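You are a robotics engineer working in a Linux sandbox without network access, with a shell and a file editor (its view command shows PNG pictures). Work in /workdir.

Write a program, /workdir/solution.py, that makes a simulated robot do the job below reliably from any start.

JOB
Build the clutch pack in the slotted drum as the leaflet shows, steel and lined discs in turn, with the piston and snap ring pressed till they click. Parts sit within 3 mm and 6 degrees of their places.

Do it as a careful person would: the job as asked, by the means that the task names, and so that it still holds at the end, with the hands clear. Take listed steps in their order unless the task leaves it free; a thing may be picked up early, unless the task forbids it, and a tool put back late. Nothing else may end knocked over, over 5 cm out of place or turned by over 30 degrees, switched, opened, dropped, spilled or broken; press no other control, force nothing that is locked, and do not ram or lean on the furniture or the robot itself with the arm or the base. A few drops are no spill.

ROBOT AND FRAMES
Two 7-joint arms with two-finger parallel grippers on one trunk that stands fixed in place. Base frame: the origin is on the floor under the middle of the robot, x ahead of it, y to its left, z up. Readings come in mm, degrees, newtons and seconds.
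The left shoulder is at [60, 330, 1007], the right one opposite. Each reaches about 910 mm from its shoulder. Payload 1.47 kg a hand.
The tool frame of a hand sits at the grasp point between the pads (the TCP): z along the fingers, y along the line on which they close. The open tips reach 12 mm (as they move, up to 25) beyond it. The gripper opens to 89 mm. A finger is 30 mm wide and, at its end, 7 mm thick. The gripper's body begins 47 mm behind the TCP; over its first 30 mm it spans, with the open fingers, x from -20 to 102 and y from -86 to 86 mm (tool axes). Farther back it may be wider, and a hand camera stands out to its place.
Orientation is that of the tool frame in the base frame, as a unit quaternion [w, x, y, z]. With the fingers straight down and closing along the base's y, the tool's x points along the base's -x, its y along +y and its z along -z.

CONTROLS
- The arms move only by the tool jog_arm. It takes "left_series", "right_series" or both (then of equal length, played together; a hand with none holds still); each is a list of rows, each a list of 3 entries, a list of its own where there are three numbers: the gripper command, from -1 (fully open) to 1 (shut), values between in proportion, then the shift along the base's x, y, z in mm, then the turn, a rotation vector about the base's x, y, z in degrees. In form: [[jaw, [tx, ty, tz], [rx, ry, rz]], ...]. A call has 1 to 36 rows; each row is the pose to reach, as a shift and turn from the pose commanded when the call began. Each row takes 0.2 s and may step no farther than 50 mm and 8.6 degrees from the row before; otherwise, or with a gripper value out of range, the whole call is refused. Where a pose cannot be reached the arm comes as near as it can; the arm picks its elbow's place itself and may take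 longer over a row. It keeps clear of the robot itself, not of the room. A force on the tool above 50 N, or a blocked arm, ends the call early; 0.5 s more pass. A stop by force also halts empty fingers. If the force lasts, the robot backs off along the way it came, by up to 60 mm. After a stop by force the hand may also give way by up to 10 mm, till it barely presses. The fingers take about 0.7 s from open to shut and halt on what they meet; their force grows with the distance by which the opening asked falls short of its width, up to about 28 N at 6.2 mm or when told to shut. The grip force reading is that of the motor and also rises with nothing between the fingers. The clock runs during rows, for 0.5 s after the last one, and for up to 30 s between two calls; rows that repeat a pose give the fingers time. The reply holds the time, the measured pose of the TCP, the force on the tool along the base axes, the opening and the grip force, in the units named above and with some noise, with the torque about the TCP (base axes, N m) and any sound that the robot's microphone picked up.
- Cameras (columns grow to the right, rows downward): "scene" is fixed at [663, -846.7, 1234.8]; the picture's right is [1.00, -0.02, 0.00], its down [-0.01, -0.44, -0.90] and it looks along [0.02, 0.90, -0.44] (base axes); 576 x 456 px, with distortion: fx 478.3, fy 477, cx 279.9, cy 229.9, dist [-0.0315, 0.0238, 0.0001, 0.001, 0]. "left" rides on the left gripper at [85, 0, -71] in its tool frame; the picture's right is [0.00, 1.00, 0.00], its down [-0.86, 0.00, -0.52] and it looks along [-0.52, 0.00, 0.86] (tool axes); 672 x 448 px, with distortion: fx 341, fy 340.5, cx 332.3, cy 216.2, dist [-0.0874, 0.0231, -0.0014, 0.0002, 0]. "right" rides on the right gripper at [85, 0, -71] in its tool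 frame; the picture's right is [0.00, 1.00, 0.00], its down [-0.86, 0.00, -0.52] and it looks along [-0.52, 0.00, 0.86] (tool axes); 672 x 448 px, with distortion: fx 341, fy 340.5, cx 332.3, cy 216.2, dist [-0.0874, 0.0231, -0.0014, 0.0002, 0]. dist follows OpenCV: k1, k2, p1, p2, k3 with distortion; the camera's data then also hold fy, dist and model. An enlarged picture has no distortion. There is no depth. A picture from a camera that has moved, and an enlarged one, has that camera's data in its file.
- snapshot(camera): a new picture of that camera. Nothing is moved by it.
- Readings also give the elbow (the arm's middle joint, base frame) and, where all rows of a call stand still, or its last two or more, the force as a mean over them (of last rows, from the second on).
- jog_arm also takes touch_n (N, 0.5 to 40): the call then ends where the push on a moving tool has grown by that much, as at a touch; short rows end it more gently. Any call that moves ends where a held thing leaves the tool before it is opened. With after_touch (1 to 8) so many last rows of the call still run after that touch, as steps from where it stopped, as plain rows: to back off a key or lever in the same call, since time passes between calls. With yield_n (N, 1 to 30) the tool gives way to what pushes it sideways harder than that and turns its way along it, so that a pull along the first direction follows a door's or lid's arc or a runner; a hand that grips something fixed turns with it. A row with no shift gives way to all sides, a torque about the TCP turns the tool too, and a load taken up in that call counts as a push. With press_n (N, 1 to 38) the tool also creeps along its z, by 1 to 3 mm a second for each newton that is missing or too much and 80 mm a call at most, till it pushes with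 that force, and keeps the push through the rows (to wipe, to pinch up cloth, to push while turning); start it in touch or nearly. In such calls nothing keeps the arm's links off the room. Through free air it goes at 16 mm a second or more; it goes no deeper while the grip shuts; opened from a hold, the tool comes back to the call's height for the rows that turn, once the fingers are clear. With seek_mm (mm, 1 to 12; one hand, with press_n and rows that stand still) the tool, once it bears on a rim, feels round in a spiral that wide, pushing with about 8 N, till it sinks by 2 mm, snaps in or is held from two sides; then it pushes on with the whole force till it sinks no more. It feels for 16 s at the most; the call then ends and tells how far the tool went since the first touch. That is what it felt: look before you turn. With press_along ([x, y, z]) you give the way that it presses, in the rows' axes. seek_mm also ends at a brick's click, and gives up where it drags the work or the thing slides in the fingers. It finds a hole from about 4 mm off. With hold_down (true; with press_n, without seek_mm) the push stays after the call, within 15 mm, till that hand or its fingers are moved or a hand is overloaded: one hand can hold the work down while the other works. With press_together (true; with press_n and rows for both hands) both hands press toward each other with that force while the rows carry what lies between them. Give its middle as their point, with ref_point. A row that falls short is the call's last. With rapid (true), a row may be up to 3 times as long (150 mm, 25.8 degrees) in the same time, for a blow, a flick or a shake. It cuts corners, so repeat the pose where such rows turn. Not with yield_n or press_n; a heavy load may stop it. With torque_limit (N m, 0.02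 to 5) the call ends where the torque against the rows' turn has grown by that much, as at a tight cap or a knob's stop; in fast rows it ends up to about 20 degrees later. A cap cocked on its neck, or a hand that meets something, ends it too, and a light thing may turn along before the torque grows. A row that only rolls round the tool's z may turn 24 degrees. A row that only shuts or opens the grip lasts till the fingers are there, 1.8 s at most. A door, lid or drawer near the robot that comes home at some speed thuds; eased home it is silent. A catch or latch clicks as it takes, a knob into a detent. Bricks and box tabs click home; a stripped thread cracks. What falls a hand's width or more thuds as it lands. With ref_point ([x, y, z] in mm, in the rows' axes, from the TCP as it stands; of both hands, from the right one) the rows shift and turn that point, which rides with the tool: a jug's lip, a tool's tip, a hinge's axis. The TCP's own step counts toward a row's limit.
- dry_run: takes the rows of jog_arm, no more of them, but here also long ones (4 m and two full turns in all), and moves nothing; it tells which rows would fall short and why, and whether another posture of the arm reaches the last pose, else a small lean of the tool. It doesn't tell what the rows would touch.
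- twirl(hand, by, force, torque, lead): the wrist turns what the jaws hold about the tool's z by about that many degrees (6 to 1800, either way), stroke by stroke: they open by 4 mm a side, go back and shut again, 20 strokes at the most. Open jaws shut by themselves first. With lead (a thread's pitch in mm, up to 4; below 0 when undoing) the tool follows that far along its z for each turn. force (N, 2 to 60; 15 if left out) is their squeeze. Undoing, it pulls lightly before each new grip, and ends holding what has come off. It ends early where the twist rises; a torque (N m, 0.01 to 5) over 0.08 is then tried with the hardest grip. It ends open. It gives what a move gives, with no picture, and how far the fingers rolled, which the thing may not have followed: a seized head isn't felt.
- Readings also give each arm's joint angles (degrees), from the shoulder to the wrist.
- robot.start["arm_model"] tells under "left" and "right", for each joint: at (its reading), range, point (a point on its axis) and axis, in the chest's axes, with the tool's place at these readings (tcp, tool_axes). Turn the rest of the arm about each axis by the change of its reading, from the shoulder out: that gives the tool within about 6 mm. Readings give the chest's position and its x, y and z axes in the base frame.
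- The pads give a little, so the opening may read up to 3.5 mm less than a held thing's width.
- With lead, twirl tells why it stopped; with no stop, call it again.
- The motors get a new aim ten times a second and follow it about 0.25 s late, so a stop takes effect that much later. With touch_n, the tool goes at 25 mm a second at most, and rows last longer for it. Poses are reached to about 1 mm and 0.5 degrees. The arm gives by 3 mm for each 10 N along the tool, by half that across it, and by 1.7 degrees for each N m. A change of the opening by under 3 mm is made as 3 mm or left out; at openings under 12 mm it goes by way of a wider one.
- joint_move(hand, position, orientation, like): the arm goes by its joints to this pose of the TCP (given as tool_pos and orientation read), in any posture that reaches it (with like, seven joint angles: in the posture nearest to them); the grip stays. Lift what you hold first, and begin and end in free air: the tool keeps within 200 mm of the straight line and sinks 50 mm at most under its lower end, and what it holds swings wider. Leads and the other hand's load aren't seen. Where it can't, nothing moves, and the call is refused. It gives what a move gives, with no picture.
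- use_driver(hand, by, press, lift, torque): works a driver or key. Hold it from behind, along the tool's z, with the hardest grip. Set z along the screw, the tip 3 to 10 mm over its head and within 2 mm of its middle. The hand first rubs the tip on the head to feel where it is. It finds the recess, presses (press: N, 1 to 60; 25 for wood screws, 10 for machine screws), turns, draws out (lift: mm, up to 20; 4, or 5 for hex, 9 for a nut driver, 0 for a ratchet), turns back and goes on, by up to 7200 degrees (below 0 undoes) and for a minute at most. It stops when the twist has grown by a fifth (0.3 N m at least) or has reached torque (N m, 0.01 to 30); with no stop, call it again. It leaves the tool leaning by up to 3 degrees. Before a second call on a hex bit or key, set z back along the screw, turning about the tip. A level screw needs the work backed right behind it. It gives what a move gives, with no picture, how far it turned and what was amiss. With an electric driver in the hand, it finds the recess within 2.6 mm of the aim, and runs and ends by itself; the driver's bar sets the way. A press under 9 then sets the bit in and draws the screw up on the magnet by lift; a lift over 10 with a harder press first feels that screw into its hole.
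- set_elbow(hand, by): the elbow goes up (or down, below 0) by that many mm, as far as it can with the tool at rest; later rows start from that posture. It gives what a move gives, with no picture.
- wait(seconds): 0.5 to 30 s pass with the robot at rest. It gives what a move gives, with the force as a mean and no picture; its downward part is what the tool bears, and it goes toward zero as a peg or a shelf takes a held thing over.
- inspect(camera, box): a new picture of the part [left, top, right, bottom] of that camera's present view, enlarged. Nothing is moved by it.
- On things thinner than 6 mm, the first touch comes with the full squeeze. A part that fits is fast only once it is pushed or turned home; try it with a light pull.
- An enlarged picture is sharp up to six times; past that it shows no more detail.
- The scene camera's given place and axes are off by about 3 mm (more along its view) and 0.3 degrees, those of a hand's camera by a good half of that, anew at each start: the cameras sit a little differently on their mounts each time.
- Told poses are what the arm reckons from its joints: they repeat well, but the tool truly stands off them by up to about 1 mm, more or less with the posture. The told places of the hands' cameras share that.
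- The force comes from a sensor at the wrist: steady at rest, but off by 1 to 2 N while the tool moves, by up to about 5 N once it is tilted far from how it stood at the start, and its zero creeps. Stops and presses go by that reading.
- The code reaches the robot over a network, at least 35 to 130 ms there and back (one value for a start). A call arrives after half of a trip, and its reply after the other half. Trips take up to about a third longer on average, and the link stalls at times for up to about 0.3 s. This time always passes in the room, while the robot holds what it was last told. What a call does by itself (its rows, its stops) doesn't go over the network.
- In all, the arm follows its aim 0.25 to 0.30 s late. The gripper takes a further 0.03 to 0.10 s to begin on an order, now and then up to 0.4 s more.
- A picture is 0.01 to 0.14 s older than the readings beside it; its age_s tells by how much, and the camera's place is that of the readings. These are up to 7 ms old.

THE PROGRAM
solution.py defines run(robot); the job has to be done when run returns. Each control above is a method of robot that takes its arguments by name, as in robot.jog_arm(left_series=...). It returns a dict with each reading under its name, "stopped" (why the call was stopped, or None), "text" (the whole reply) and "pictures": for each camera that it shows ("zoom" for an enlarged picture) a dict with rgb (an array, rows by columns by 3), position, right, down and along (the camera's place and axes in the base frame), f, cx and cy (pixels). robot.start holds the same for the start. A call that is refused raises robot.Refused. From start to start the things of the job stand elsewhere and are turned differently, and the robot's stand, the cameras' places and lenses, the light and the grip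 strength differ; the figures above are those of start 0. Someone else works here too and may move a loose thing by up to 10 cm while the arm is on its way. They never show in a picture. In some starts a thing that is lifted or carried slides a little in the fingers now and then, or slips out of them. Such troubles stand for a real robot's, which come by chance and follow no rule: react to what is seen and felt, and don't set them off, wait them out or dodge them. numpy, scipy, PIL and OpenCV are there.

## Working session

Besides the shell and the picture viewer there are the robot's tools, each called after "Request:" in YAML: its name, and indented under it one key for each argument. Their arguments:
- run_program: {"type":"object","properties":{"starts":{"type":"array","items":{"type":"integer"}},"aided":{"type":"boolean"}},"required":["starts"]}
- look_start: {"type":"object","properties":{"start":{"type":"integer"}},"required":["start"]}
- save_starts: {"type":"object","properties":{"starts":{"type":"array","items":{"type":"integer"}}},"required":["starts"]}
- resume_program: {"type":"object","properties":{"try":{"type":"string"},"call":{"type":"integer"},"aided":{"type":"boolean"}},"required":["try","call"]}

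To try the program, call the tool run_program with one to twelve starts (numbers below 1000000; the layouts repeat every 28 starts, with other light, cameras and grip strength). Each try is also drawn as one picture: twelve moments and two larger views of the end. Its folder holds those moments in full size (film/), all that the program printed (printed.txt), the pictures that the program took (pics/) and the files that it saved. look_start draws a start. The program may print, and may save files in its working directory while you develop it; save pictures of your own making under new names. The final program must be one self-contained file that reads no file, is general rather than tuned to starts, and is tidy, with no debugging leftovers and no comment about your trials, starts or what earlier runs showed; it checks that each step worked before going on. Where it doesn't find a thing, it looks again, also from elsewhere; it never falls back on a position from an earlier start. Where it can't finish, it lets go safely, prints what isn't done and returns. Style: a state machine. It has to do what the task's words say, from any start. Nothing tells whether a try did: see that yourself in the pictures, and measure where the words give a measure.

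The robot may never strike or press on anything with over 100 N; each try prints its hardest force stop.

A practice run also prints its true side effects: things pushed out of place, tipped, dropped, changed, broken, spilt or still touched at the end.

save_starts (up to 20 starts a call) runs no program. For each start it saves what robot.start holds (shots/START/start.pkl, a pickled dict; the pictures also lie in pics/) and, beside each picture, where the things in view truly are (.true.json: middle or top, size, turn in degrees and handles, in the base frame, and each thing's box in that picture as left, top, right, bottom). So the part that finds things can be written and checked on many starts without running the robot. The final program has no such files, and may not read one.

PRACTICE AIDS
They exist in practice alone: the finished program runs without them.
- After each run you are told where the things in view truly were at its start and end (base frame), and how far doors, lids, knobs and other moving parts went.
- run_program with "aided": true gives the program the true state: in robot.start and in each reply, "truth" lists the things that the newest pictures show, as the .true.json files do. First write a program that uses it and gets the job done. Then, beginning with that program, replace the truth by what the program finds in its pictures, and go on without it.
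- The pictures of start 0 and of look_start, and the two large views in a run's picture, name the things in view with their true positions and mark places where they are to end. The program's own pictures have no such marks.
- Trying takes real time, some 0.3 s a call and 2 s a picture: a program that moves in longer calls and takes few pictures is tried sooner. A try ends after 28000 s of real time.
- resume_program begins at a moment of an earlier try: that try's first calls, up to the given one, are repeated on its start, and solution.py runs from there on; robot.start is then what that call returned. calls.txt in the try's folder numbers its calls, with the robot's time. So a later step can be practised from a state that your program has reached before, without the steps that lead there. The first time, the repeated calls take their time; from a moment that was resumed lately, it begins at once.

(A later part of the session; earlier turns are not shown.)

```bash
cd /workdir && ls && wc -l src/*.py dev/* && cat src/10_geometry.py src/20_parts.py
```

```text
__pycache__
dev
log.txt
mont.py
pics
runs
shots
solution.py
src
start0
tmp
   115 src/10_geometry.py
   220 src/20_parts.py
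   217 src/30_vision.py
    89 src/35_finding.py
    81 src/40_station.py
   156 src/50_planning.py
    92 src/60_hand.py
   345 src/70_job.py
     4 dev/build.sh
    67 dev/debug.py
    17 dev/e1.py
    19 dev/e2.py
    39 dev/e3.py
    22 dev/e4.py
    50 dev/e5.py
    21 dev/e6.py
    35 dev/e7.py
     7 dev/ed.py
    55 dev/meas.py
     2 dev/mk.sh
     2 dev/mk2.sh
    21 dev/off.py
    22 dev/rect.py
    23 dev/t1.py
    14 dev/t10.py
     8 dev/t11.py
    34 dev/t12.py
    11 dev/t13.py
    13 dev/t14.py
     8 dev/t15.py
    31 dev/t2.py
    11 dev/t2b.py
     9 dev/t3.py
    24 dev/t4.py
    22 dev/t5.py
    12 dev/t6.py
    12 dev/t7.py
    19 dev/t8.py
    20 dev/t9.py
    91 dev/xlib.py
  2060 total
"""Builds the clutch pack in the slotted drum, in the leaflet's order.

Lengths are in mm, angles in degrees, forces in N. Parts are found by fitting their outlines
to the hand cameras' pictures. Discs and the snap ring are carried on fingers spread inside
their bore, the other parts are pinched. The hands lean outwards to reach the drum.
"""
from collections import Counter
from dataclasses import dataclass, field, replace
from functools import cache
from itertools import combinations

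import cv2
import numpy as np
from scipy.spatial.transform import Rotation

# ---------------------------------------------------------------------------------------------
# Geometry
# ---------------------------------------------------------------------------------------------
UP = np.array([0.0, 0.0, 1.0])


def sin(angle):
    return np.sin(np.radians(angle))


def cos(angle):
    return np.cos(np.radians(angle))


def wrap(angle, period=360.0):
    return (angle + period / 2) % period - period / 2


def unit(v):
    return v / np.maximum(np.linalg.norm(v, axis=-1, keepdims=True), 1e-9)


def heading(v):
    return np.degrees(np.arctan2(v[..., 1], v[..., 0]))


def turn(vector):
    return Rotation.from_rotvec(vector, degrees=True).as_matrix()


def turn_between(first, second):
    return Rotation.from_matrix(second @ first.T).as_rotvec(degrees=True)


def spin(angle):
    c, s = cos(angle), sin(angle)
    return np.array([[c, s, 0 * c], [-s, c, 0 * c], [0 * c, 0 * c, 0 * c + 1]]).T


def tool_axes(direction, lean):
    """Fingers down, their tips leaning towards direction, with the camera on that side."""
    c, s = cos(lean), sin(lean)
    return spin(direction) @ np.array([[c, 0.0, s], [0.0, -1.0, 0.0], [s, 0.0, -c]])


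class Pose:
    """A place c with axes R."""

    def __init__(self, c, R=None):
        self.c = np.array(c, float)
        self.R = np.eye(3) if R is None else R

    def __matmul__(self, other):
        return Pose(self.world(other.c), self.R @ other.R)

    def world(self, points):
        return self.c + np.asarray(points) @ self.R.T

    def local(self, points):
        return (np.asarray(points) - self.c) @ self.R

    def inverse(self):
        return Pose(-self.c @ self.R, self.R.T)

    def shifted(self, by):
        return Pose(self.c + by, self.R)

    def raised(self, height):
        return self.shifted(UP * height)

    def spun(self, angle):
        return Pose(self.c, self.R @ spin(angle))

    def level(self):
        return Pose(self.c, spin(self.yaw))

    @property
    def tilt(self):
        return float(np.degrees(np.arccos(np.clip(self.R[2, 2], -1, 1))))

    @property
    def yaw(self):
        R = self.R
        return float(np.degrees(np.arctan2(R[1, 0] - R[0, 1], R[0, 0] + R[1, 1])))


def apart(a, b):
    """Level distance of two points."""
    return float(np.linalg.norm((np.asarray(a) - b)[:2]))


def angle_between(a, b):
    return float(np.degrees(np.arccos(np.clip(unit(a) @ unit(b), -1, 1))))


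def ring(radius, count, z=0.0):
    angles = np.arange(count) * 360 / count
    return np.column_stack([radius * cos(angles), radius * sin(angles), np.full(count, z)])


# ---------------------------------------------------------------------------------------------
# The parts. Each has its origin in the middle of its top face and x along a lug, tooth or gap.
# An outline has a row for each edge point: place (3), tangent (3), height of the wall under the
# edge, and whether the point tells the part's yaw. The material lies left of the tangent.
# ---------------------------------------------------------------------------------------------
def arc(radius, z=0.0, wall=0.0, start=0.0, end=360.0, bore=False, telling=False):
    count = max(2, int(abs(end - start) / 360 * np.clip(3.5 * radius, 36, 120)))
    a = start + (np.arange(count) + 0.5) * (end - start) / count
    way, one = (-1.0 if bore else 1.0), np.ones(count)
    return np.column_stack([radius * cos(a), radius * sin(a), z * one, -way * sin(a),
                            way * cos(a), 0 * one, wall * one, telling * one])


def chain(corners, wall=0.0, step=1.6):
    rows = []
    for a, b in zip(np.array(corners, float), np.array(corners[1:], float)):
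        count = max(1, int(np.linalg.norm(b - a) / step))
        for share in (np.arange(count) + 0.75) / (count + 0.5):
            rows.append([*(a + share * (b - a)), *unit(b - a), wall, 1.0])
    return np.array(rows)


def around(count, *pieces):
    rows, copies = np.vstack(pieces), []
    for k in range(count):
        R = spin(360 * k / count)
        copies.append(np.column_stack([rows[:, :3] @ R.T, rows[:, 3:6] @ R.T, rows[:, 6:]]))
    return np.vstack(copies)


def lugged_outline(thickness):
    lug = [(43.7, -7.6, 0), (48.9, -7.6, 0), (48.9, 7.6, 0), (43.7, 7.6, 0)]
    return np.vstack([arc(31.5, 0, thickness, bore=True),
                      around(6, arc(44.3, 0, thickness, 11, 49), chain(lug, thickness))])


def lined_outline():
    tooth = [(30.0, 3.7, -0.4), (26.7, 2.35, -0.4), (26.7, -2.35, -0.4), (30.0, -3.7, -0.4)]
    groove = [chain([(33.5, y, 0), (42.5, y, 0)], step=3) for y in (-0.75, 0.75)]
    return np.vstack([arc(43.4, 0, 2.4), arc(32.2, bore=True),
                      around(12, chain(tooth, step=2), *groove)])


def snap_outline():
    ends = [chain([(r * cos(a), r * sin(a), 0) for r in radii], step=0.8)
            for a, radii in ((12, (37.9, 44.4)), (-12, (44.4, 37.9)))]
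    return np.vstack([arc(44.4, 0, 1.5, 14, 346), arc(38, 0, 1.5, 14, 346, bore=True), *ends])


def race_outline():
    roller = [chain([(12.0, y, 0), (15.2, y, 0)]) for y in (-0.8, 0.8)]
    return np.vstack([arc(17.0, 0, 3.5), arc(15.5), arc(10.8), arc(9.3, 0, 3.5, bore=True),
                      around(12, *roller)])


def hub_outline():
    flanks = [(25.4, -4.3, -15.5), (29.3, -2.9, -15.5), (29.3, -0.7, -13), (29.3, 0.7, -13),
              (29.3, 2.9, -15.5), (25.4, 4.3, -15.5)]
    ridge = [chain([(26.2, y, -13), (29, y, -13)], step=1.2) for y in (-0.75, 0.75)]
    return np.vstack([arc(9.2, bore=True), arc(11.2), arc(18.0), arc(19.0, -1.0),
                      around(12, chain(flanks, step=1.2), *ridge, arc(25.5, -13, 0, 10, 20))])


def drum_outline():
    rims = [arc(r, z, 0, 13, 47) for r, z in ((50.1, 0), (46.8, 0), (45, -2.2))]
    ends = [chain([(45.5, y, z), (49, y, z)], step=1)
            for y, z in ((-10.5, 0), (10.5, 0), (-8.4, -2.2), (8.4, -2.2))]
    sides = [chain([(x, y, -4), (x, y, -32)], step=4) for x in (44.2, 49.3) for y in (-8.4, 8.4)]
    floors = [arc(r, -34, 0, -8, 8, telling=True) for r in (45.1, 50.1)]
    return np.vstack([arc(3.9, -2), arc(7.2, -2), arc(9, -4),
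                      around(6, *rims, *ends, *sides, *floors)])


# Least and greatest lightness, redness and yellowness
GREY = (-0.9, -0.13, -0.2), (9, 0.13, 0.2)
BLACK = (-9, -0.16, -9), (-0.9, 0.16, 0.1)
RED = (-9, 0.18, 0.03), (-0.4, 9, 9)
BRASS = (-1.3, -0.05, 0.22), (9, 0.42, 9)
AMBER = (-1.2, -0.02, 0.11), (9, 0.42, 9)
IRON = (-9, -0.15, -0.2), (9, 0.15, 0.22)


@dataclass(eq=False)
class Kind:
    name: str
    outline: np.ndarray
    solids: list            # rings of material: inner radius, outer radius, bottom, top
    circles: tuple          # radii to look for from afar
    face: tuple             # radii between which the top face has its colour
    colour: tuple
    period: float = 0.0     # symmetry about its axis; 0 when round
    phase: float = 0.0      # yaw that it takes in the drum
    rest: float = 14.0      # usual height of its top face over the bench
    bore: float = 0.0       # radius in which the fingers spread
    boss: tuple = ()        # or what they pinch: radius, bottom, top
    radius: float = field(init=False)
    height: float = field(init=False)

    def __post_init__(self):
        self.radius = max(solid[1] for solid in self.solids)
        self.height = -min(solid[2] for solid in self.solids)


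PISTON = Kind("piston", np.vstack([arc(44.3, 0, 16.5), arc(37.9, bore=True), arc(15.9, -3),
                                   arc(12.0, -3, bore=True)]),
              [(37.9, 44.3, -18, 0), (12, 44.3, -18, -12), (12, 15.9, -18, -3)],
              (44.3, 37.9, 14.0), (39, 43), GREY, rest=30, boss=(15.9, -12, -3))
SPRING = Kind("spring pack", np.vstack([arc(29.6, 0, 8.4), arc(17.6, 0, 8.4, bore=True)]),
              [(17.6, 29.6, -9, 0)], (29.6, 17.6), (20, 27), BLACK, period=360, phase=90, rest=21,
              boss=(29.6, -9, 0))
RACE = Kind("thrust race", race_outline(), [(9.3, 17, -4, 0)], (16.3, 10.2), (12, 15), AMBER,
            period=30, phase=15, rest=16, boss=(17, -4, 0))
STEEL = Kind("steel disc", lugged_outline(2.4), [(31.5, 47, -2.4, 0)], (44.3, 31.5), (34, 42),
             GREY, period=60, bore=31.5)
LINED = Kind("lined disc", lined_outline(), [(26.5, 43.4, -2.4, 0)], (43.4, 32.2), (34, 42),
             RED, period=30, bore=26.7)
BACKING = Kind("backing disc", lugged_outline(4), [(31.5, 47, -4, 0)], (44.3, 31.5), (34, 42),
               BLACK, period=60, rest=16, bore=31.5)
HUB = Kind("hub", hub_outline(), [(9.3, 19, -13, 0), (9.3, 29.5, -33, -13)], (10.2, 18.5),
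           (9.9, 10.7), BRASS, period=30, phase=15, rest=42, boss=(19, -13, 0))
SNAP = Kind("snap ring", snap_outline(), [(37.9, 44.4, -2, 0)], (44.4, 37.9), (40, 42.5), BRASS,
            period=360, bore=37.9)
DRUM = Kind("drum", drum_outline(), [(45, 50, -72, 0), (0, 9, -72, -2), (0, 50, -72, -49)],
            (50, 46.5, 7.2, 3.9), (48, 49.5), IRON, period=60, rest=77)
LOOSE_KINDS = (PISTON, SPRING, RACE, STEEL, LINED, BACKING, HUB, SNAP)
LEAFLET_ORDER = (PISTON, SPRING, RACE) + (STEEL, LINED) * 4 + (BACKING, HUB, SNAP)


@dataclass(eq=False)
class Thing:
    kind: Kind
    pose: Pose
    score: float = 0.0

    def core(self):
        """Points along the middle of its material."""
        return self.pose.world(np.vstack([ring((r0 + r1) / 2, 36, (z0 + z1) / 2)
                                          for r0, r1, z0, z1 in self.kind.solids]))

    def lowest(self):
        return self.pose.world(ring(self.kind.radius, 24, -self.kind.height))[:, 2].min()

    def distance(self, points):
        """Signed distance of points from its material."""
        p = self.pose.local(points)
        r, z = np.hypot(p[..., 0], p[..., 1]), p[..., 2]
        nearest = np.inf
        for r0, r1, z0, z1 in self.kind.solids:
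            across = np.maximum(r0 - r, r - r1) if r0 else r - r1
            along = np.maximum(z0 - z, z - z1)
            outside = np.hypot(np.maximum(across, 0), np.maximum(along, 0))
            nearest = np.minimum(nearest, outside + np.minimum(np.maximum(across, along), 0))
        return nearest

    def hides(self, points, eye, margin=0.0):
        """Which points it hides from an eye."""
        p, e = self.pose.local(points), self.pose.local(eye)
        slope = (e - p)[:, :2] / np.maximum(e[2] - p[:, 2:], 1e-3)
        hidden = np.zeros(len(p), bool)
        for r0, r1, z0, z1 in self.kind.solids:
            low, high = np.maximum(z0 - p[:, 2], 1.0), z1 - p[:, 2]
            radii = [np.linalg.norm(p[:, :2] + slope * (low + k * (high - low))[:, None], axis=1)
                     for k in (0, 0.25, 0.5, 0.75, 1)]
            hidden |= ((high > 1.0) & (np.max(radii, 0) > r0 - margin)
                       & (np.min(radii, 0) < r1 + margin))
        return hidden


# ---------------------------------------------------------------------------------------------
# The hand, in tool axes
# ---------------------------------------------------------------------------------------------
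FULL_OPEN = 89.0
PAD_HALF, PAD_THICK = 15.0, 7.3
CAMERA_PLACE = np.array([85.0, 0.0, -71.0])
CLEAR_SIGHT = np.array([-0.35, 0.0, 0.937])     # a line of sight that passes the fingers
SHOULDERS = {"left": np.array([60.0, 330.0, 1007.0]), "right": np.array([60.0, -330.0, 1007.0])}
WRIST_TO_TCP, WRIST_OFFSET, FULL_STRETCH = 247.0, 76.0, 645.0


def tip_reach(opening):
    """How far the finger tips lie beyond the TCP; the fingers swing on 55 mm links."""
    return np.sqrt(55.0 ** 2 - (opening / 2 - 9.0) ** 2) - 30.04


def finger_blocks(opening):
    """Corners of the convex pieces of both fingers: pad, backing, knuckle and outer link."""
    def block(half, profile):
        return np.array([(x, opening / 2 + y, tip_reach(opening) - back)
                         for x in (-half, half) for y, back in profile])

    blocks = [block(PAD_HALF, [(0, 0), (PAD_THICK, 0), (PAD_THICK, 38), (0, 38)]),
              block(7.5, [(7, 9), (13.5, 9), (13.5, 38), (7, 38)]),
              block(15, [(3, 37), (14, 37), (17, 43), (14, 72), (0, 72)]),
              block(7.5, [(14, 38), (48, 62), (50, 72), (14, 52)])]
    return blocks + [b * [1, -1, 1] for b in blocks]


@cache
def hand_points(opening):
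    """Points along the edges of the fingers and of the gripper's body."""
    body = np.array([(x, y, -47.0) for x in (-20, 102) for y in (-45, 45)])
    edges = [(a, b) for a, b in combinations(body, 2)]
    for block in finger_blocks(opening):
        near, far = np.split(block, 2)
        edges += [*zip(near, far), *zip(near, np.roll(near, 1, 0)), *zip(far, np.roll(far, 1, 0))]
    steps = [2.5 if max(a[2], b[2]) > -5 else 6.0 for a, b in edges]
    return np.vstack([np.linspace(a, b, 2 + int(np.linalg.norm(b - a) / step))
                      for (a, b), step in zip(edges, steps)])


def finger_outline(opening):
    """The edges of both fingers that stand out against the room in the hand's camera."""
    tip, y = tip_reach(opening), opening / 2 + 0.4
    one = np.vstack([chain([(11, y, tip - 0.7), (-11, y, tip - 0.7)], step=1),
                     chain([(-14.4, y, tip - 5), (-14.4, y, tip - 28)], step=1),
                     chain([(14.45, y + 6.5, tip - 0.55), (14.45, y + 3, tip - 0.55)], step=0.3),
                     chain([(15, y + 7.4, tip - 4), (15, y + 7.4, tip - 16)], step=1)])
    return np.vstack([one, one * [1, -1, 1, 1, -1, 1, 1, 1]])
```

```bash
cd /workdir && cat src/30_vision.py src/35_finding.py src/40_station.py
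```

```text
# ---------------------------------------------------------------------------------------------
# Vision
# ---------------------------------------------------------------------------------------------
class View:
    """An enlarged (undistorted) picture with its camera, and the fingers that stand in it."""

    def __init__(self, picture, tool=None, opening=FULL_OPEN, offset=np.zeros(3)):
        self.rgb = np.asarray(picture["rgb"])
        self.f, self.middle = picture["f"], np.array([picture["cx"], picture["cy"]])
        self.axes = np.array([picture[key] for key in ("right", "down", "along")], float)
        self.eye = np.array(picture["position"], float) + (0 if tool is None else tool.R @ offset)
        self.tone = cv2.GaussianBlur(np.log(self.rgb.astype(np.float32) + 14), (0, 0), 0.8)
        self.white = np.percentile(self.tone[::4, ::4, 1], 92)
        self.tool = tool
        self.free = np.zeros(self.rgb.shape[:2], np.uint8)
        self.free[3:-3, 3:-3] = 1
        for block in finger_blocks(opening) if tool is not None else ():
            grown = block + 1.2 * np.sign(block - block.mean(0))
            hull = cv2.convexHull(np.round(self.pixels(tool.world(grown))).astype(np.int32))
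            cv2.fillConvexPoly(self.free, hull, 0)

    def pixels(self, points):
        p = (points - self.eye) @ self.axes.T
        return self.middle + self.f * p[..., :2] / np.maximum(p[..., 2:], 1.0)

    def scale(self, point):
        """Pixels to the millimetre at a point."""
        return self.f / max((point - self.eye) @ self.axes[2], 1.0)

    def onto_level(self, pixels, z):
        rays = np.column_stack([(pixels - self.middle) / self.f, np.ones(len(pixels))]) @ self.axes
        return self.eye + rays * (z - self.eye[2]) / np.minimum(rays[:, 2:], -0.05)

    def sample(self, pixels, picture=None):
        pixels = pixels.astype(np.float32)
        picture = self.tone if picture is None else picture
        return cv2.remap(picture, pixels[..., 0], pixels[..., 1], cv2.INTER_LINEAR)

    def shows(self, points):
        return self.sample(self.pixels(points)[None], self.free)[0] > 0

    def edges_across(self, points, tangents, reach):
        """Edges met on lines across an outline, within reach (mm) of its points.

        Gives the edges' offsets (mm) and strengths (0 to 1), and for each point the direction in
        space whose motion changes the offset.
        """
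        scale = self.scale(points.mean(0))
        pixels = self.pixels(points)
        along = unit(self.pixels(points + 0.1 * tangents) - pixels)
        across = np.column_stack([along[:, 1], -along[:, 0]])
        steps = np.arange(-np.ceil(reach * scale) - 2, np.ceil(reach * scale) + 3)
        line = pixels[:, None] + across[:, None] * steps[:, None]
        side = along[:, None] * np.clip(0.45 * scale, 0.8, 2.0)
        tone = (self.sample(line - side) + self.sample(line) + self.sample(line + side)) / 3
        slope = np.linalg.norm(tone[:, 2:] - tone[:, :-2], axis=2)
        before, here, after = slope[:, :-2], slope[:, 1:-1], slope[:, 2:]
        peak = (here >= before) & (here > after)
        fine = 0.5 * (after - before) / np.maximum(2 * here - before - after, 1e-6)
        offsets = (steps[2:-2] + np.clip(fine, -0.5, 0.5)) / scale
        strengths = peak * here ** 2 / (here ** 2 + 0.11 ** 2)
        p = (points - self.eye) @ self.axes.T
        sway = np.column_stack([across, -(across * p[:, :2]).sum(1) / p[:, 2]])
        return offsets, strengths, (sway * self.f / p[:, 2:] / scale) @ self.axes


def visible_edges(kind, pose, view, screens=()):
    """Points and tangents of the outline that a view should show, and which of them tell yaw."""
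    rows = kind.outline
    eye = pose.local(view.eye)
    outward = np.column_stack([rows[:, 4], -rows[:, 3], np.zeros(len(rows))])
    facing = (outward * unit(eye - rows[:, :3])).sum(1)
    feet = rows[rows[:, 6] * facing * view.scale(pose.c) > 2.0].copy()
    feet[:, 2] -= feet[:, 6]
    rows = np.vstack([rows, feet])
    points, tangents = pose.world(rows[:, :3]), rows[:, 3:6] @ pose.R.T
    seen = view.shows(points) & ~Thing(kind, pose).hides(points, view.eye, -0.8)
    seen &= np.abs((tangents * unit(view.eye - points)).sum(1)) < 0.97
    for screen in screens:
        seen &= ~screen.hides(points, view.eye, 0.8)
    return points[seen], tangents[seen], rows[seen, 7] > 0


def settle(offsets, strengths, jacobian, widths, stiffness):
    """The step that lays an outline on the edges near it, narrowing what counts as near."""
    step = np.zeros(jacobian.shape[1])
    for width in widths:
        pull = strengths * np.exp(-0.5 * ((offsets - (jacobian @ step)[:, None]) / width) ** 2)
        total = pull.sum(1)
        aim = (pull * offsets).sum(1) / (total + 1e-9)
        weighted = jacobian * (total / (total + 0.25))[:, None]
        step = np.linalg.solve(weighted.T @ jacobian + np.diag(stiffness), weighted.T @ aim)
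    return step


def agreement(kind, pose, views, screens=(), telling_only=False):
    """Share of the outline that lies on edges, and how many of its points are in view."""
    hits = [np.zeros(0)]
    for view in views:
        points, tangents, telling = visible_edges(kind, pose, view, screens)
        if telling_only:
            points, tangents = points[telling], tangents[telling]
        if len(points):
            width = max(0.3, 0.8 / view.scale(pose.c))
            offsets, strengths, _ = view.edges_across(points, tangents, 2 * width)
            hits.append((strengths * np.exp(-0.5 * (offsets / width) ** 2)).max(1))
    hits = np.concatenate(hits)
    return float(hits.sum() / (len(hits) + 10)), len(hits)


def fit(kind, pose, views, widths, screens=(), free="xyztw", round_only=False):
    """Moves a pose till its outline lies on the pictures' edges.

    free names what may change: x, y, z, t(ilt) and w (yaw). With round_only the edges that tell
    the yaw are left out.
    """
    stiffness = np.array([0.05 if key in free else 1e9 for key in "xyzttw"])
    if round_only or not kind.outline[:, 7].any():
        stiffness[5] = 1e9
    for width in widths:
        reach = 2.5 * width + 0.3
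        found = []
        for view in views:
            points, tangents, telling = visible_edges(kind, pose, view, screens)
            if round_only:
                points, tangents = points[~telling], tangents[~telling]
            if len(points) > 10:
                offsets, strengths, sway = view.edges_across(points, tangents, reach)
                best = np.argsort(-strengths * np.exp(-0.1 * (offsets / width) ** 2), 1)[:, :4]
                turning = np.cross(points - pose.c, sway) @ pose.R / kind.radius
                found.append((np.take_along_axis(offsets, best, 1)[:, :3],
                              np.take_along_axis(strengths, best, 1)[:, :3],
                              np.hstack([sway, turning])))
        if not found:
            break
        offsets, strengths, jacobian = (np.vstack(column) for column in zip(*found))
        step = settle(offsets, strengths, jacobian, width * np.linspace(1, 0.7, 4),
                      stiffness + 0.3 * width ** 2)
        pose = Pose(pose.c + step[:3], pose.R @ turn(np.degrees(step[3:] / kind.radius)))
    return pose


def best_yaw(kind, pose, views, screens=()):
    """The pose turned about its own axis to where lugs, teeth or gap show."""
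    if not kind.outline[:, 7].any():
        return pose
    if kind is SNAP:
        angles = np.arange(0, 360, 2.0)
        points = pose.world(ring(41.2, len(angles)))
        votes = np.zeros(len(angles))
        for view in views:
            seen = view.shows(points) & ~np.any([s.hides(points, view.eye, 1) for s in screens], 0)
            tone = view.sample(view.pixels(points)[None])[0]
            yellow = tone[:, :2].mean(1) - tone[:, 2]
            if seen.sum() > 30:
                votes += seen * np.clip(np.median(yellow[seen]) - yellow - 0.2, -0.2, 0.3)
        gap = sum(np.roll(votes, k) for k in range(-5, 6))
        return pose.spun(angles[np.argmax(gap)])
    angles = np.arange(0, kind.period, 2.0) - kind.period / 2
    scores = [agreement(kind, pose.spun(a), views, screens, True)[0] for a in angles]
    return pose.spun(angles[np.argmax(scores)])


COARSE, FINE = (2.5, 1.6, 1.0, 0.6), (0.8, 0.5, 0.3, 0.2)


def refine(kind, pose, views, screens=(), free="xyztw"):
    """A close fit from a pose that is good to about a millimetre and a few degrees."""
    pose = fit(kind, pose, views, (1.2,) + FINE, screens, free)
    return Thing(kind, pose, agreement(kind, pose, views, screens)[0])


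def locate(kind, pose, views, screens=(), tilts=(13.0,)):
    """A close fit from a rough place, whatever the tilt and yaw."""
    free = "xyzw" if kind is DRUM else "xyztw"
    ray = unit(np.mean([unit(view.eye - pose.c) for view in views], 0))
    starts = [pose.shifted(ray * depth) for depth in (0, -7, 7)]
    for tilt in tilts if "t" in free else ():
        starts += [Pose(pose.c, turn([tilt * cos(a), tilt * sin(a), 0]) @ pose.level().R)
                   for a in range(0, 360, 60)]
    fits = [fit(kind, start, views, COARSE, screens, free, True) for start in starts]
    fits.sort(key=lambda p: -round_agreement(kind, p, views, screens))
    best = None
    for k, rough in enumerate(fits[:3]):
        if any(angle_between(rough.R[:, 2], other.R[:, 2]) < 2 for other in fits[:k]):
            continue
        thing = refine(kind, best_yaw(kind, rough, views, screens), views, screens, free)
        if best is None or thing.score > best.score:
            best = thing
    return best


def round_agreement(kind, pose, views, screens):
    share, count = agreement(kind, pose, views, screens)
    if not kind.period:
        return share
    telling, told = agreement(kind, pose, views, screens, True)
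    return (share * (count + 10) - telling * (told + 10)) / (count - told + 10)


def camera_offset(view, opening):
    """Where the camera truly sits against its told place (tool axes), and how well that fits."""
    rows = finger_outline(opening)
    points, tangents = view.tool.world(rows[:, :3]), rows[:, 3:6] @ view.tool.R.T
    light = view.tone.mean(2, keepdims=True).repeat(3, 2)
    black = np.median(light[view.free == 0])
    silhouette = np.clip(light, black + 0.35, black + 0.85)
    plain = cv2.GaussianBlur(view.rgb.astype(np.float32) / 70, (0, 0), 0.8)
    shift = np.zeros(3)
    for width in (3, 2, 1.2, 0.6, 0.4, 0.3, 0.2):
        view.tone = silhouette if width > 0.5 else plain
        edges = view.edges_across(points + shift, tangents, 2.5 * width + 0.3)
        shift += settle(*edges, width * np.linspace(1, 0.7, 4), np.full(3, 0.05))
    strengths = view.edges_across(points + shift, tangents, 0.5)[1]
    return -shift @ view.tool.R, float(strengths.max(1).mean())


def coloured_like(kind, tones):
    """Which tones (0 for a picture's brightest parts) have the colour of the kind's top face."""
    red, green, blue = np.moveaxis(tones, -1, 0)
    colours = np.stack([green, red - green, green - blue], -1)
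    return np.all((colours > kind.colour[0]) & (colours < kind.colour[1]), -1)


def colour_share(thing, views, screens=()):
    """Share of the top face, as far as it is in view, that has the right colour."""
    points = thing.pose.world(np.vstack([ring(r, 90) for r in np.linspace(*thing.kind.face, 3)]))
    right = [np.zeros(10, bool)]
    for view in views:
        seen = view.shows(points) & ~np.any([s.hides(points, view.eye, 1) for s in screens], 0)
        tones = view.sample(view.pixels(points)[None])[0][seen]
        right.append(coloured_like(thing.kind, tones - view.white))
    return float(np.mean(np.concatenate(right)))


def circle_peaks(view, kind, bench):
    """Places where a view, laid flat at the kind's usual height, shows the kind's circles."""
    z = bench + kind.rest
    rows, columns = view.free.shape
    corners = view.onto_level(np.array([[0, 0], [columns, 0], [0, rows], [columns, rows]]), z)
    low = np.maximum(corners.min(0), view.eye - 400)[:2]
    high = np.minimum(corners.max(0), view.eye + 400)[:2]
    x, y = np.meshgrid(np.arange(low[0], high[0]), np.arange(low[1], high[1]))
    pixels = view.pixels(np.dstack([x, y, np.full(x.shape, z)]))
    tone = view.sample(pixels)
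    seen = cv2.erode(view.sample(pixels, view.free), np.ones((5, 5), np.uint8))
    dx, dy = (cv2.Sobel(tone, cv2.CV_32F, *order) / 4 for order in ((1, 0), (0, 1)))
    weight = seen / ((dx * dx + dy * dy).sum(2) + 0.15 ** 2)
    ways = (dx * dx - dy * dy).sum(2) * weight, 2 * (dx * dy).sum(2) * weight

    reach = int(max(kind.circles)) + 5
    u, v = np.meshgrid(*[np.arange(-reach, reach + 1.0)] * 2)
    radius, twice = np.hypot(u, v), 2 * np.arctan2(v, u)
    rings = sum(np.exp(-0.5 * ((radius - r) / (0.8 + 0.02 * r)) ** 2) / r for r in kind.circles)
    score = sum(cv2.filter2D(way, -1, rings * wave / rings.sum(), borderType=cv2.BORDER_CONSTANT)
                for way, wave in zip(ways, (np.cos(twice), np.sin(twice))))
    face = np.abs(radius - np.mean(kind.face)) < np.ptp(kind.face) / 2 + 0.5
    right = np.float32(seen * coloured_like(kind, tone - view.white))
    score *= np.sqrt(np.abs(cv2.filter2D(right, -1, face / face.sum())))
    peaks = (score == cv2.dilate(score, np.ones((15, 15), np.uint8))) & (score > 0.1)
    return [(s, np.array([a, b, z])) for s, a, b in zip(score[peaks], x[peaks], y[peaks])]


def showing(views, point):
    around_it = point + ring(25, 6)
    return [view for view in views if view.shows(around_it).any()]


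def clash(a, b):
    """Whether two things claim the same room."""
    if apart(a.pose.c, b.pose.c) < 9 and abs(a.pose.c[2] - b.pose.c[2]) < 9:
        return True
    return any(np.mean(other.distance(one.core()) < -0.5) > 0.25 for one, other in ((a, b), (b, a)))


def find_things(views, wanted, bench, known=()):
    """The things besides the known ones that the views show, as many of a kind as wanted."""
    guesses = []
    for kind, count in wanted.items():
        peaks = [peak for view in views for peak in circle_peaks(view, kind, bench)]
        places = []
        for _, place in sorted(peaks, key=lambda peak: -peak[0]):
            if all(apart(place, other) > 10 for other in places):
                places.append(place)
        guesses += [Thing(kind, Pose(place)) for place in places[:7 + 2 * count]]

    found = []

    def has_room(thing):
        return (sum(t.kind is thing.kind for t in found) < wanted[thing.kind]
                and not any(clash(thing, other) for other in [*known, *found]))

    for least_score in (0.6, 0.42):
        fits = []
        for guess in filter(has_room, guesses):
            near = showing(views, guess.pose.c)
            screens = [t for t in [*known, *found] if apart(t.pose.c, guess.pose.c) < 110]
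            thing = locate(guess.kind, guess.pose, near, screens)
            if thing.score > least_score and colour_share(thing, near, screens) > 0.5:
                fits.append(thing)
        for thing in sorted(fits, key=lambda t: -t.score - 0.1 * len(t.kind.solids)):
            if has_room(thing):
                found.append(thing)
    return found


# ---------------------------------------------------------------------------------------------
# The station: the drum with its kit trays. Its frame sits in the middle of the drum's rim, with
# x away from the robot.
# ---------------------------------------------------------------------------------------------
BENCH_HEIGHT = 750.0
BENCH_TOP, TRAY_TOP, RAIL_TOP = -77.0, -72.5, -65.0
SLOT_HALF, SLOT_FLOOR = 8.4, -34.0
TRAYS = [(-58, 280, 121.5, 188), (-58, -280, 121.5, 188), (-154.5, 0, 36, 76)]
RAIL_PAIRS = [(x, y, 16 if (x, y) == (10, -410) else 26, 42)     # middle, half gap, half length
              for x in (-125, 10) for y in (-410, -280, -150, 150, 280, 410)]
RAIL_PAIRS += [(-155, 38, 17, 28), (-155, -42, 9, 18)]
BLOCKS = np.array([(*tray, TRAY_TOP) for tray in TRAYS] + [(0, 0, 41, 73, RAIL_TOP)]
                  + [(x + side * gap, y, 2.5, half, RAIL_TOP)
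                     for x, y, gap, half in RAIL_PAIRS for side in (-1, 1)])
KIT = Kind("trays", np.vstack([chain([(x + i * a, y + j * b, TRAY_TOP) for i, j in
                                      ((-1, -1), (1, -1), (1, 1), (-1, 1), (-1, -1))], step=8)
                               for x, y, a, b in TRAYS]),
           [(0, 300, -200, -100)], (), (), GREY, period=180)
SEAT_TOPS = [-31.0, -34.0, -30.0] + [-28.6 + 2.4 * k for k in range(8)] + [-7.8, 3.0, -5.8]


class Station:
    def __init__(self, drum, views):
        frame = Pose(drum.pose.c, spin(wrap(drum.pose.yaw + 90, 60)))
        trays = fit(KIT, frame, views, (5, 3, 1.5, 0.8), free="xyw")
        self.frame = Pose(frame.c, trays.R) if apart(trays.c, frame.c) < 4 else frame
        self.drum = Thing(DRUM, self.frame.spun(-90))
        self.stack = []

    def clearance(self, points, things=()):
        """Least distance of points from the bench, the trays, the drum, the stack and things."""
        p = self.frame.local(points)
        low, high = p.min(0), p.max(0)
        nearest = low[2] - BENCH_TOP
        near = np.all(np.abs(BLOCKS[:, :2] - (low + high)[:2] / 2)
                      < BLOCKS[:, 2:4] + (high - low)[:2] / 2 + 10, 1)
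        deep = p[p[:, 2] < RAIL_TOP + 10]
        if len(deep) and near.any():
            blocks = BLOCKS[near, None]
            gaps = np.dstack([np.abs(deep[:, :2] - blocks[..., :2]) - blocks[..., 2:4],
                              deep[:, 2] - blocks[..., 4]])
            nearest = min(nearest, np.min(np.linalg.norm(np.maximum(gaps, 0), axis=2)
                                          + np.minimum(gaps.max(2), 0)))
        radius = np.hypot(p[:, 0], p[:, 1])
        if radius.min() < DRUM.radius + 10:
            in_slot = np.min([SLOT_HALF - radius * sin(np.abs(wrap(heading(p) + 90, 60))),
                              p[:, 2] - SLOT_FLOOR, radius - 20], 0)
            nearest = min(nearest, np.maximum(self.drum.distance(points), in_slot).min())
        middle = points.mean(0)
        for thing in (*self.stack, *things):
            if apart(thing.pose.c, middle) < 130:
                nearest = min(nearest, thing.distance(points).min())
        return float(nearest)

    def holds(self, pose):
        """Whether a pose lies within the drum's bore."""
        return apart(pose.c, self.frame.c) < 25

    def hover(self, kind):
        """Height of a part's top face at which it passes over the drum."""
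        return self.frame.c[2] + HOVER + max(kind.height, 10)

    def seat(self):
        """Where the next part goes."""
        step = len(self.stack)
        return self.drum.pose.raised(SEAT_TOPS[step]).spun(LEAFLET_ORDER[step].phase)

    def free_rails(self, kind, things):
        """Places on the trays' rails where a part could be set down."""
        places = [Pose(self.frame.world([x, y, RAIL_TOP + kind.height]), self.drum.pose.R)
                  for x, y, gap, _ in RAIL_PAIRS if 0.45 < gap / kind.radius < 0.7]
        return [place for place in places
                if all(apart(place.c, t.pose.c) > kind.radius + t.kind.radius + 10 for t in things)]


def lies_on(upper, lower):
    rim = lower.pose.world(np.vstack([ring(r, 72, top) for r0, r1, _, top in lower.kind.solids
                                      for r in (r0 + 1, r1 - 1)]))
    return upper.hides(rim, upper.pose.c + 2000 * UP).sum() > 2
```

```bash
cd /workdir && cat src/50_planning.py src/60_hand.py
```

```text
# ---------------------------------------------------------------------------------------------
# Planning: every choice has a cost, which is infinite where it can't be done
# ---------------------------------------------------------------------------------------------
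HOVER = 14.0        # of a carried part or the finger tips over the drum's rim


@dataclass(frozen=True, eq=False)
class Grasp:
    side: str
    tool: Pose          # in the part's frame
    meeting: int        # opening at which the fingers meet the part
    coming: int         # openings to ask for
    holding: int
    leaving: int
    cost: float


def stretch(side, place, axes):
    """Distance from the shoulder to the wrist."""
    x, y, z = np.einsum("...i,...ij->j...", SHOULDERS[side] - place, axes)
    return np.hypot(z + WRIST_TO_TCP, np.hypot(x, y) - WRIST_OFFSET)


def reach_costs(side, frame, turns, tool, top):
    """Costs of a tool pose, given in a frame, for turns of that frame; also lifted to a height."""
    spins = frame.R @ spin(turns)
    place, axes = frame.c + spins @ tool.c, spins @ tool.R
    lifted = place + UP * (top - frame.c[2])
    longest = np.maximum(stretch(side, place, axes), stretch(side, lifted, axes))
    direction = heading(axes[..., 0])
    twist = direction - heading(place - SHOULDERS[side])
    costs = (np.maximum(longest - FULL_STRETCH + 15, 0) / 15) ** 2 + (twist / 70) ** 2
    usable = (longest < FULL_STRETCH) & (np.abs(direction) < 89) & (axes[:, 2, 2] < -cos(50))
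    return np.where(usable, costs, np.inf)


def room_cost(clearance):
    return 3 * np.exp(-clearance / 0.8) if clearance > 0.25 else np.inf


def with_low_corners_at(x, z, lean, opening):
    """The tool's pose, leaning towards x, with the low corners of its finger tips at x and z."""
    axes = tool_axes(0, lean)
    return Pose(np.array([x, 0, z]) - axes @ [-PAD_HALF, 0, tip_reach(opening)], axes)


def spread_grasps(kind, side, lean):
    """Fingers spread in the bore, with the turns about it at which both find something to hold."""
    slope = max(np.tan(np.radians(lean)), 1e-6)
    for depth in np.arange(3.0, 9.5):
        near, far = -depth * slope, min(2 * PAD_HALF * cos(lean), depth / slope)
        half = (far - near) / 2
        cost = 0.8 * max(5.5 - depth, 0) ** 2 + 0.04 * lean
        if kind is LINED:
            turns = np.arange(15, 360, 30)      # two teeth bear on each finger's back
            across = min(25.2, np.sqrt(30.3 ** 2 - half ** 2))
            cost += 0.6 * max(12 - half, 0)
        else:
            turns = np.arange(0, 360, 10)
            across = np.sqrt(kind.bore ** 2 - half ** 2)
            if depth - 2 * PAD_HALF * sin(lean) < 2.5:      # the tips' sloping ends bear
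                cost += 1.0 + 0.05 * (half - 8) ** 2 + 0.3 * max(depth - 7, 0)
        if kind is SNAP:
            corner = np.degrees(np.arctan2(half, across))
            turns = turns[np.abs(np.abs(wrap(turns + 90, 180)) - corner) > 16]
        meeting = round(2 * (across - PAD_THICK))
        tool = with_low_corners_at(-half - near, -depth, lean, meeting)
        yield Grasp(side, tool, meeting, meeting - 6, meeting + 8, meeting - 5, cost), turns


def pinch_grasps(kind, side, lean):
    radius, bottom, top = kind.boss
    meeting = round(2 * radius)
    leaving = meeting + (2 if kind is SPRING else 5)
    for inset in (PAD_HALF * cos(lean), 10.0, 6.5):
        for depth in np.arange(3.0, -bottom + 4):
            length = min(depth - inset * np.tan(np.radians(lean)), -bottom) + top
            if length > 2:
                cost = 16 / length - 0.05 * inset + 0.06 * lean
                tool = with_low_corners_at(-inset, -depth, lean, meeting)
                yield (Grasp(side, tool, meeting, meeting + 8, 0, leaving, cost),
                       np.arange(0, 360, 10))


def release_turns(station, kind, seat):
    """The turns about a seat's axis that leave a part sitting equally well."""
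    return np.arange(0, 360, kind.period if kind.period and station.holds(seat) else 10)


def plan_release(station, kind, grasp, held, seat, things):
    """Cost, and pose of the tool, of the best way to let a held part go on or just over a seat."""
    greatest_drop = 0 if kind in (PISTON, HUB) else 16 if kind.bore else 10
    turns = release_turns(station, kind, seat)
    costs = reach_costs(grasp.side, seat, turns, held.inverse(), station.hover(kind))
    points = np.vstack([hand_points(grasp.meeting), hand_points(grasp.leaving - 2)])
    least, best = np.inf, None
    for k in np.argsort(costs):
        tool, drop = seat.spun(turns[k]) @ held.inverse(), 0.0
        while drop <= greatest_drop and costs[k] + 0.15 * drop < least:
            room = station.clearance(tool.raised(drop).world(points), things)
            cost = costs[k] + 0.15 * drop + room_cost(room)
            if cost < least:
                least, best = cost, tool.raised(drop)
            drop += max(1.0, np.floor(-room))
    return least, best


def plan_grasp(station, thing, seat, things, sides=tuple(SHOULDERS), spurned=()):
    """The best grasp with which a hand can take a part and put it on a seat, or None."""
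    kind, options = thing.kind, []
    period, top = kind.period if kind.period and station.holds(seat) else 10, station.hover(kind)
    for side in sides:
        for lean in range(0, 42, 3):
            for grasp, turns in (spread_grasps if kind.bore else pinch_grasps)(kind, side, lean):
                taking = grasp.cost + reach_costs(side, thing.pose, turns, grasp.tool, top)
                putting = reach_costs(side, seat, np.arange(0, 360, 5), grasp.tool, top)
                putting = putting.reshape(-1, int(period) // 5).min(0)[turns % int(period) // 5]
                options += [(a + b, a, angle, grasp) for a, b, angle in zip(taking, putting, turns)
                            if a + b < np.inf]
    least, best, releases = np.inf, None, {}
    for bound, cost, angle, grasp in sorted(options, key=lambda option: option[0]):
        key = grasp, angle % period
        if bound >= least:
            break
        if cost + releases.get(key, 0) >= least:
            continue
        tool = Pose(np.zeros(3), spin(angle)) @ grasp.tool
        at = thing.pose @ tool
        coming, meeting = at.world(hand_points(grasp.coming)), at.world(hand_points(grasp.meeting))
        cost += room_cost(min(station.clearance(np.vstack([coming, meeting]), things),
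                              thing.distance(coming).min() + 0.8))
        cost += 4 * sum(np.linalg.norm(turn_between(old.R, at.R)) < 14 for old in spurned)
        if cost < least and key not in releases:
            releases[key] = plan_release(station, kind, grasp, tool.inverse(), seat, things)[0]
        if cost + releases.get(key, 0) < least:
            least = cost + releases[key]
            best = replace(grasp, tool=tool, cost=least)
    return best


def plan_press(station, seat):
    """Hand, opening and tool pose that set both finger tips on a diameter of the snap ring."""
    least, best, opening = np.inf, None, 72
    turns = np.array([a for a in range(0, 360, 10) if abs(wrap(a + 90, 180)) > 25])
    for side in SHOULDERS:
        for lean in range(15, 42, 3):
            tool = with_low_corners_at(0, 0, lean, opening)
            for angle, cost in zip(turns, reach_costs(side, seat, turns, tool, station.hover(SNAP))):
                if cost + 0.05 * lean < least:
                    at = seat.spun(angle) @ tool
                    cost += 0.05 * lean + room_cost(station.clearance(at.world(hand_points(opening))))
                    if cost < least:
                        least, best = cost, (side, opening, at)
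    return best


# ---------------------------------------------------------------------------------------------
# An arm with its gripper and camera
# ---------------------------------------------------------------------------------------------
class Hand:
    def __init__(self, robot, side):
        self.robot, self.side = robot, side
        self.read(robot.start)
        self.aim, self.opening = self.pose, self.width
        self.lens = robot.start["pictures"].get(side) or robot.snapshot(camera=side)["pictures"][side]
        self.mount = self.pose.inverse() @ Pose(self.lens["position"], np.column_stack(
            [self.lens[key] for key in ("right", "down", "along")]))
        self.offset = np.zeros(3)

    def read(self, reply):
        w, x, y, z = reply[self.side + "_orientation"]
        self.pose = Pose(reply[self.side + "_tool_pos"], Rotation.from_quat([x, y, z, w]).as_matrix())
        self.force = np.array(reply[self.side + "_force"])
        self.width = reply[self.side + "_grip_width"]
        self.text, self.stopped = reply["text"], reply.get("stopped")

    def swing_to(self, goal):
        """Goes to a pose by the joints, ending with the elbow up and the wrist untwisted."""
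        x, y, z, w = Rotation.from_matrix(goal.R).as_quat()
        self.read(self.robot.joint_move(hand=self.side, position=goal.c.tolist(),
                                        orientation=[w, x, y, z], like=[0, 0, 0, 100, 0, 70, 0]))
        self.aim = self.pose

    def play(self, poses, **options):
        jaw = float(np.clip(1 - 2 * self.opening / FULL_OPEN, -1, 1))
        rows = [[jaw, (pose.c - self.aim.c).tolist(), turn_between(self.aim.R, pose.R).tolist()]
                for pose in poses]
        self.read(self.robot.jog_arm(**{self.side + "_series": rows}, **options))
        astray = (np.linalg.norm(self.pose.c - poses[-1].c) > 1.5
                  or np.linalg.norm(turn_between(self.pose.R, poses[-1].R)) > 1.0)
        self.aim = self.pose if self.stopped or astray else poses[-1]
        return not self.stopped

    def move(self, *goals, pace=45.0, **options):
        """Eases from pose to pose, at most pace mm to a row. Tells whether nothing stopped it."""
        poses, last = [], self.aim
        for goal in goals:
            shift, rotation = goal.c - last.c, turn_between(last.R, goal.R)
            count = int(1.5 * max(np.linalg.norm(shift) / pace, np.linalg.norm(rotation) / 8)) + 1
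            for share in np.arange(1, count + 1) / count:
                share = share * share * (3 - 2 * share)
                poses.append(Pose(last.c + share * shift, turn(share * rotation) @ last.R))
            last = goal
        poses.append(last)
        return all(self.play(poses[k:k + 36], **options) for k in range(0, len(poses), 36))

    def set_opening(self, opening):
        self.opening = opening
        self.play([self.aim])

    def press(self, force, rows=5):
        """Pushes straight down with a force, and tells whether something clicked."""
        self.play([self.aim] * rows, press_n=force, press_along=[0, 0, -1])
        self.aim = self.pose
        return "click" in self.text

    def picture(self, box):
        rows, columns = self.lens["rgb"].shape[:2]
        box = np.clip(np.round(box), 0, [columns, rows] * 2).astype(int).tolist()
        return self.robot.inspect(camera=self.side, box=box)["pictures"]["zoom"]

    def look(self, point, radius, opening=None):
        """An enlarged view of what lies within a radius of a point."""
        p = (self.pose @ self.mount).local(point)
        rays = p[:2] / p[2] + np.array([[-1], [1]]) * radius / p[2]
        rays = rays * (1 + self.lens["dist"][0] * np.minimum(rays ** 2, 1))
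        box = (self.lens["f"] * rays + [self.lens["cx"], self.lens["cy"]]).ravel()
        return View(self.picture(box), self.pose, opening or self.width, self.offset)

    def calibrate(self):
        """Finds where the camera sits from the open fingers in its picture."""
        picture = self.picture([140, 220, 530, 448])
        offset, quality = camera_offset(View(picture, self.pose, self.width), self.width)
        if quality > 0.85:
            self.offset = offset
        return quality > 0.85

    def pose_to_see(self, point, distance, lean=22):
        """A pose in reach from which the camera looks down on a point."""
        direction = heading(point - SHOULDERS[self.side])
        for lean in range(lean, 60, 3):
            axes = tool_axes(direction, lean)
            pose = Pose(point - axes @ (CAMERA_PLACE + distance * CLEAR_SIGHT), axes)
            if stretch(self.side, pose.c, pose.R) < FULL_STRETCH - 10:
                break
        return pose
```

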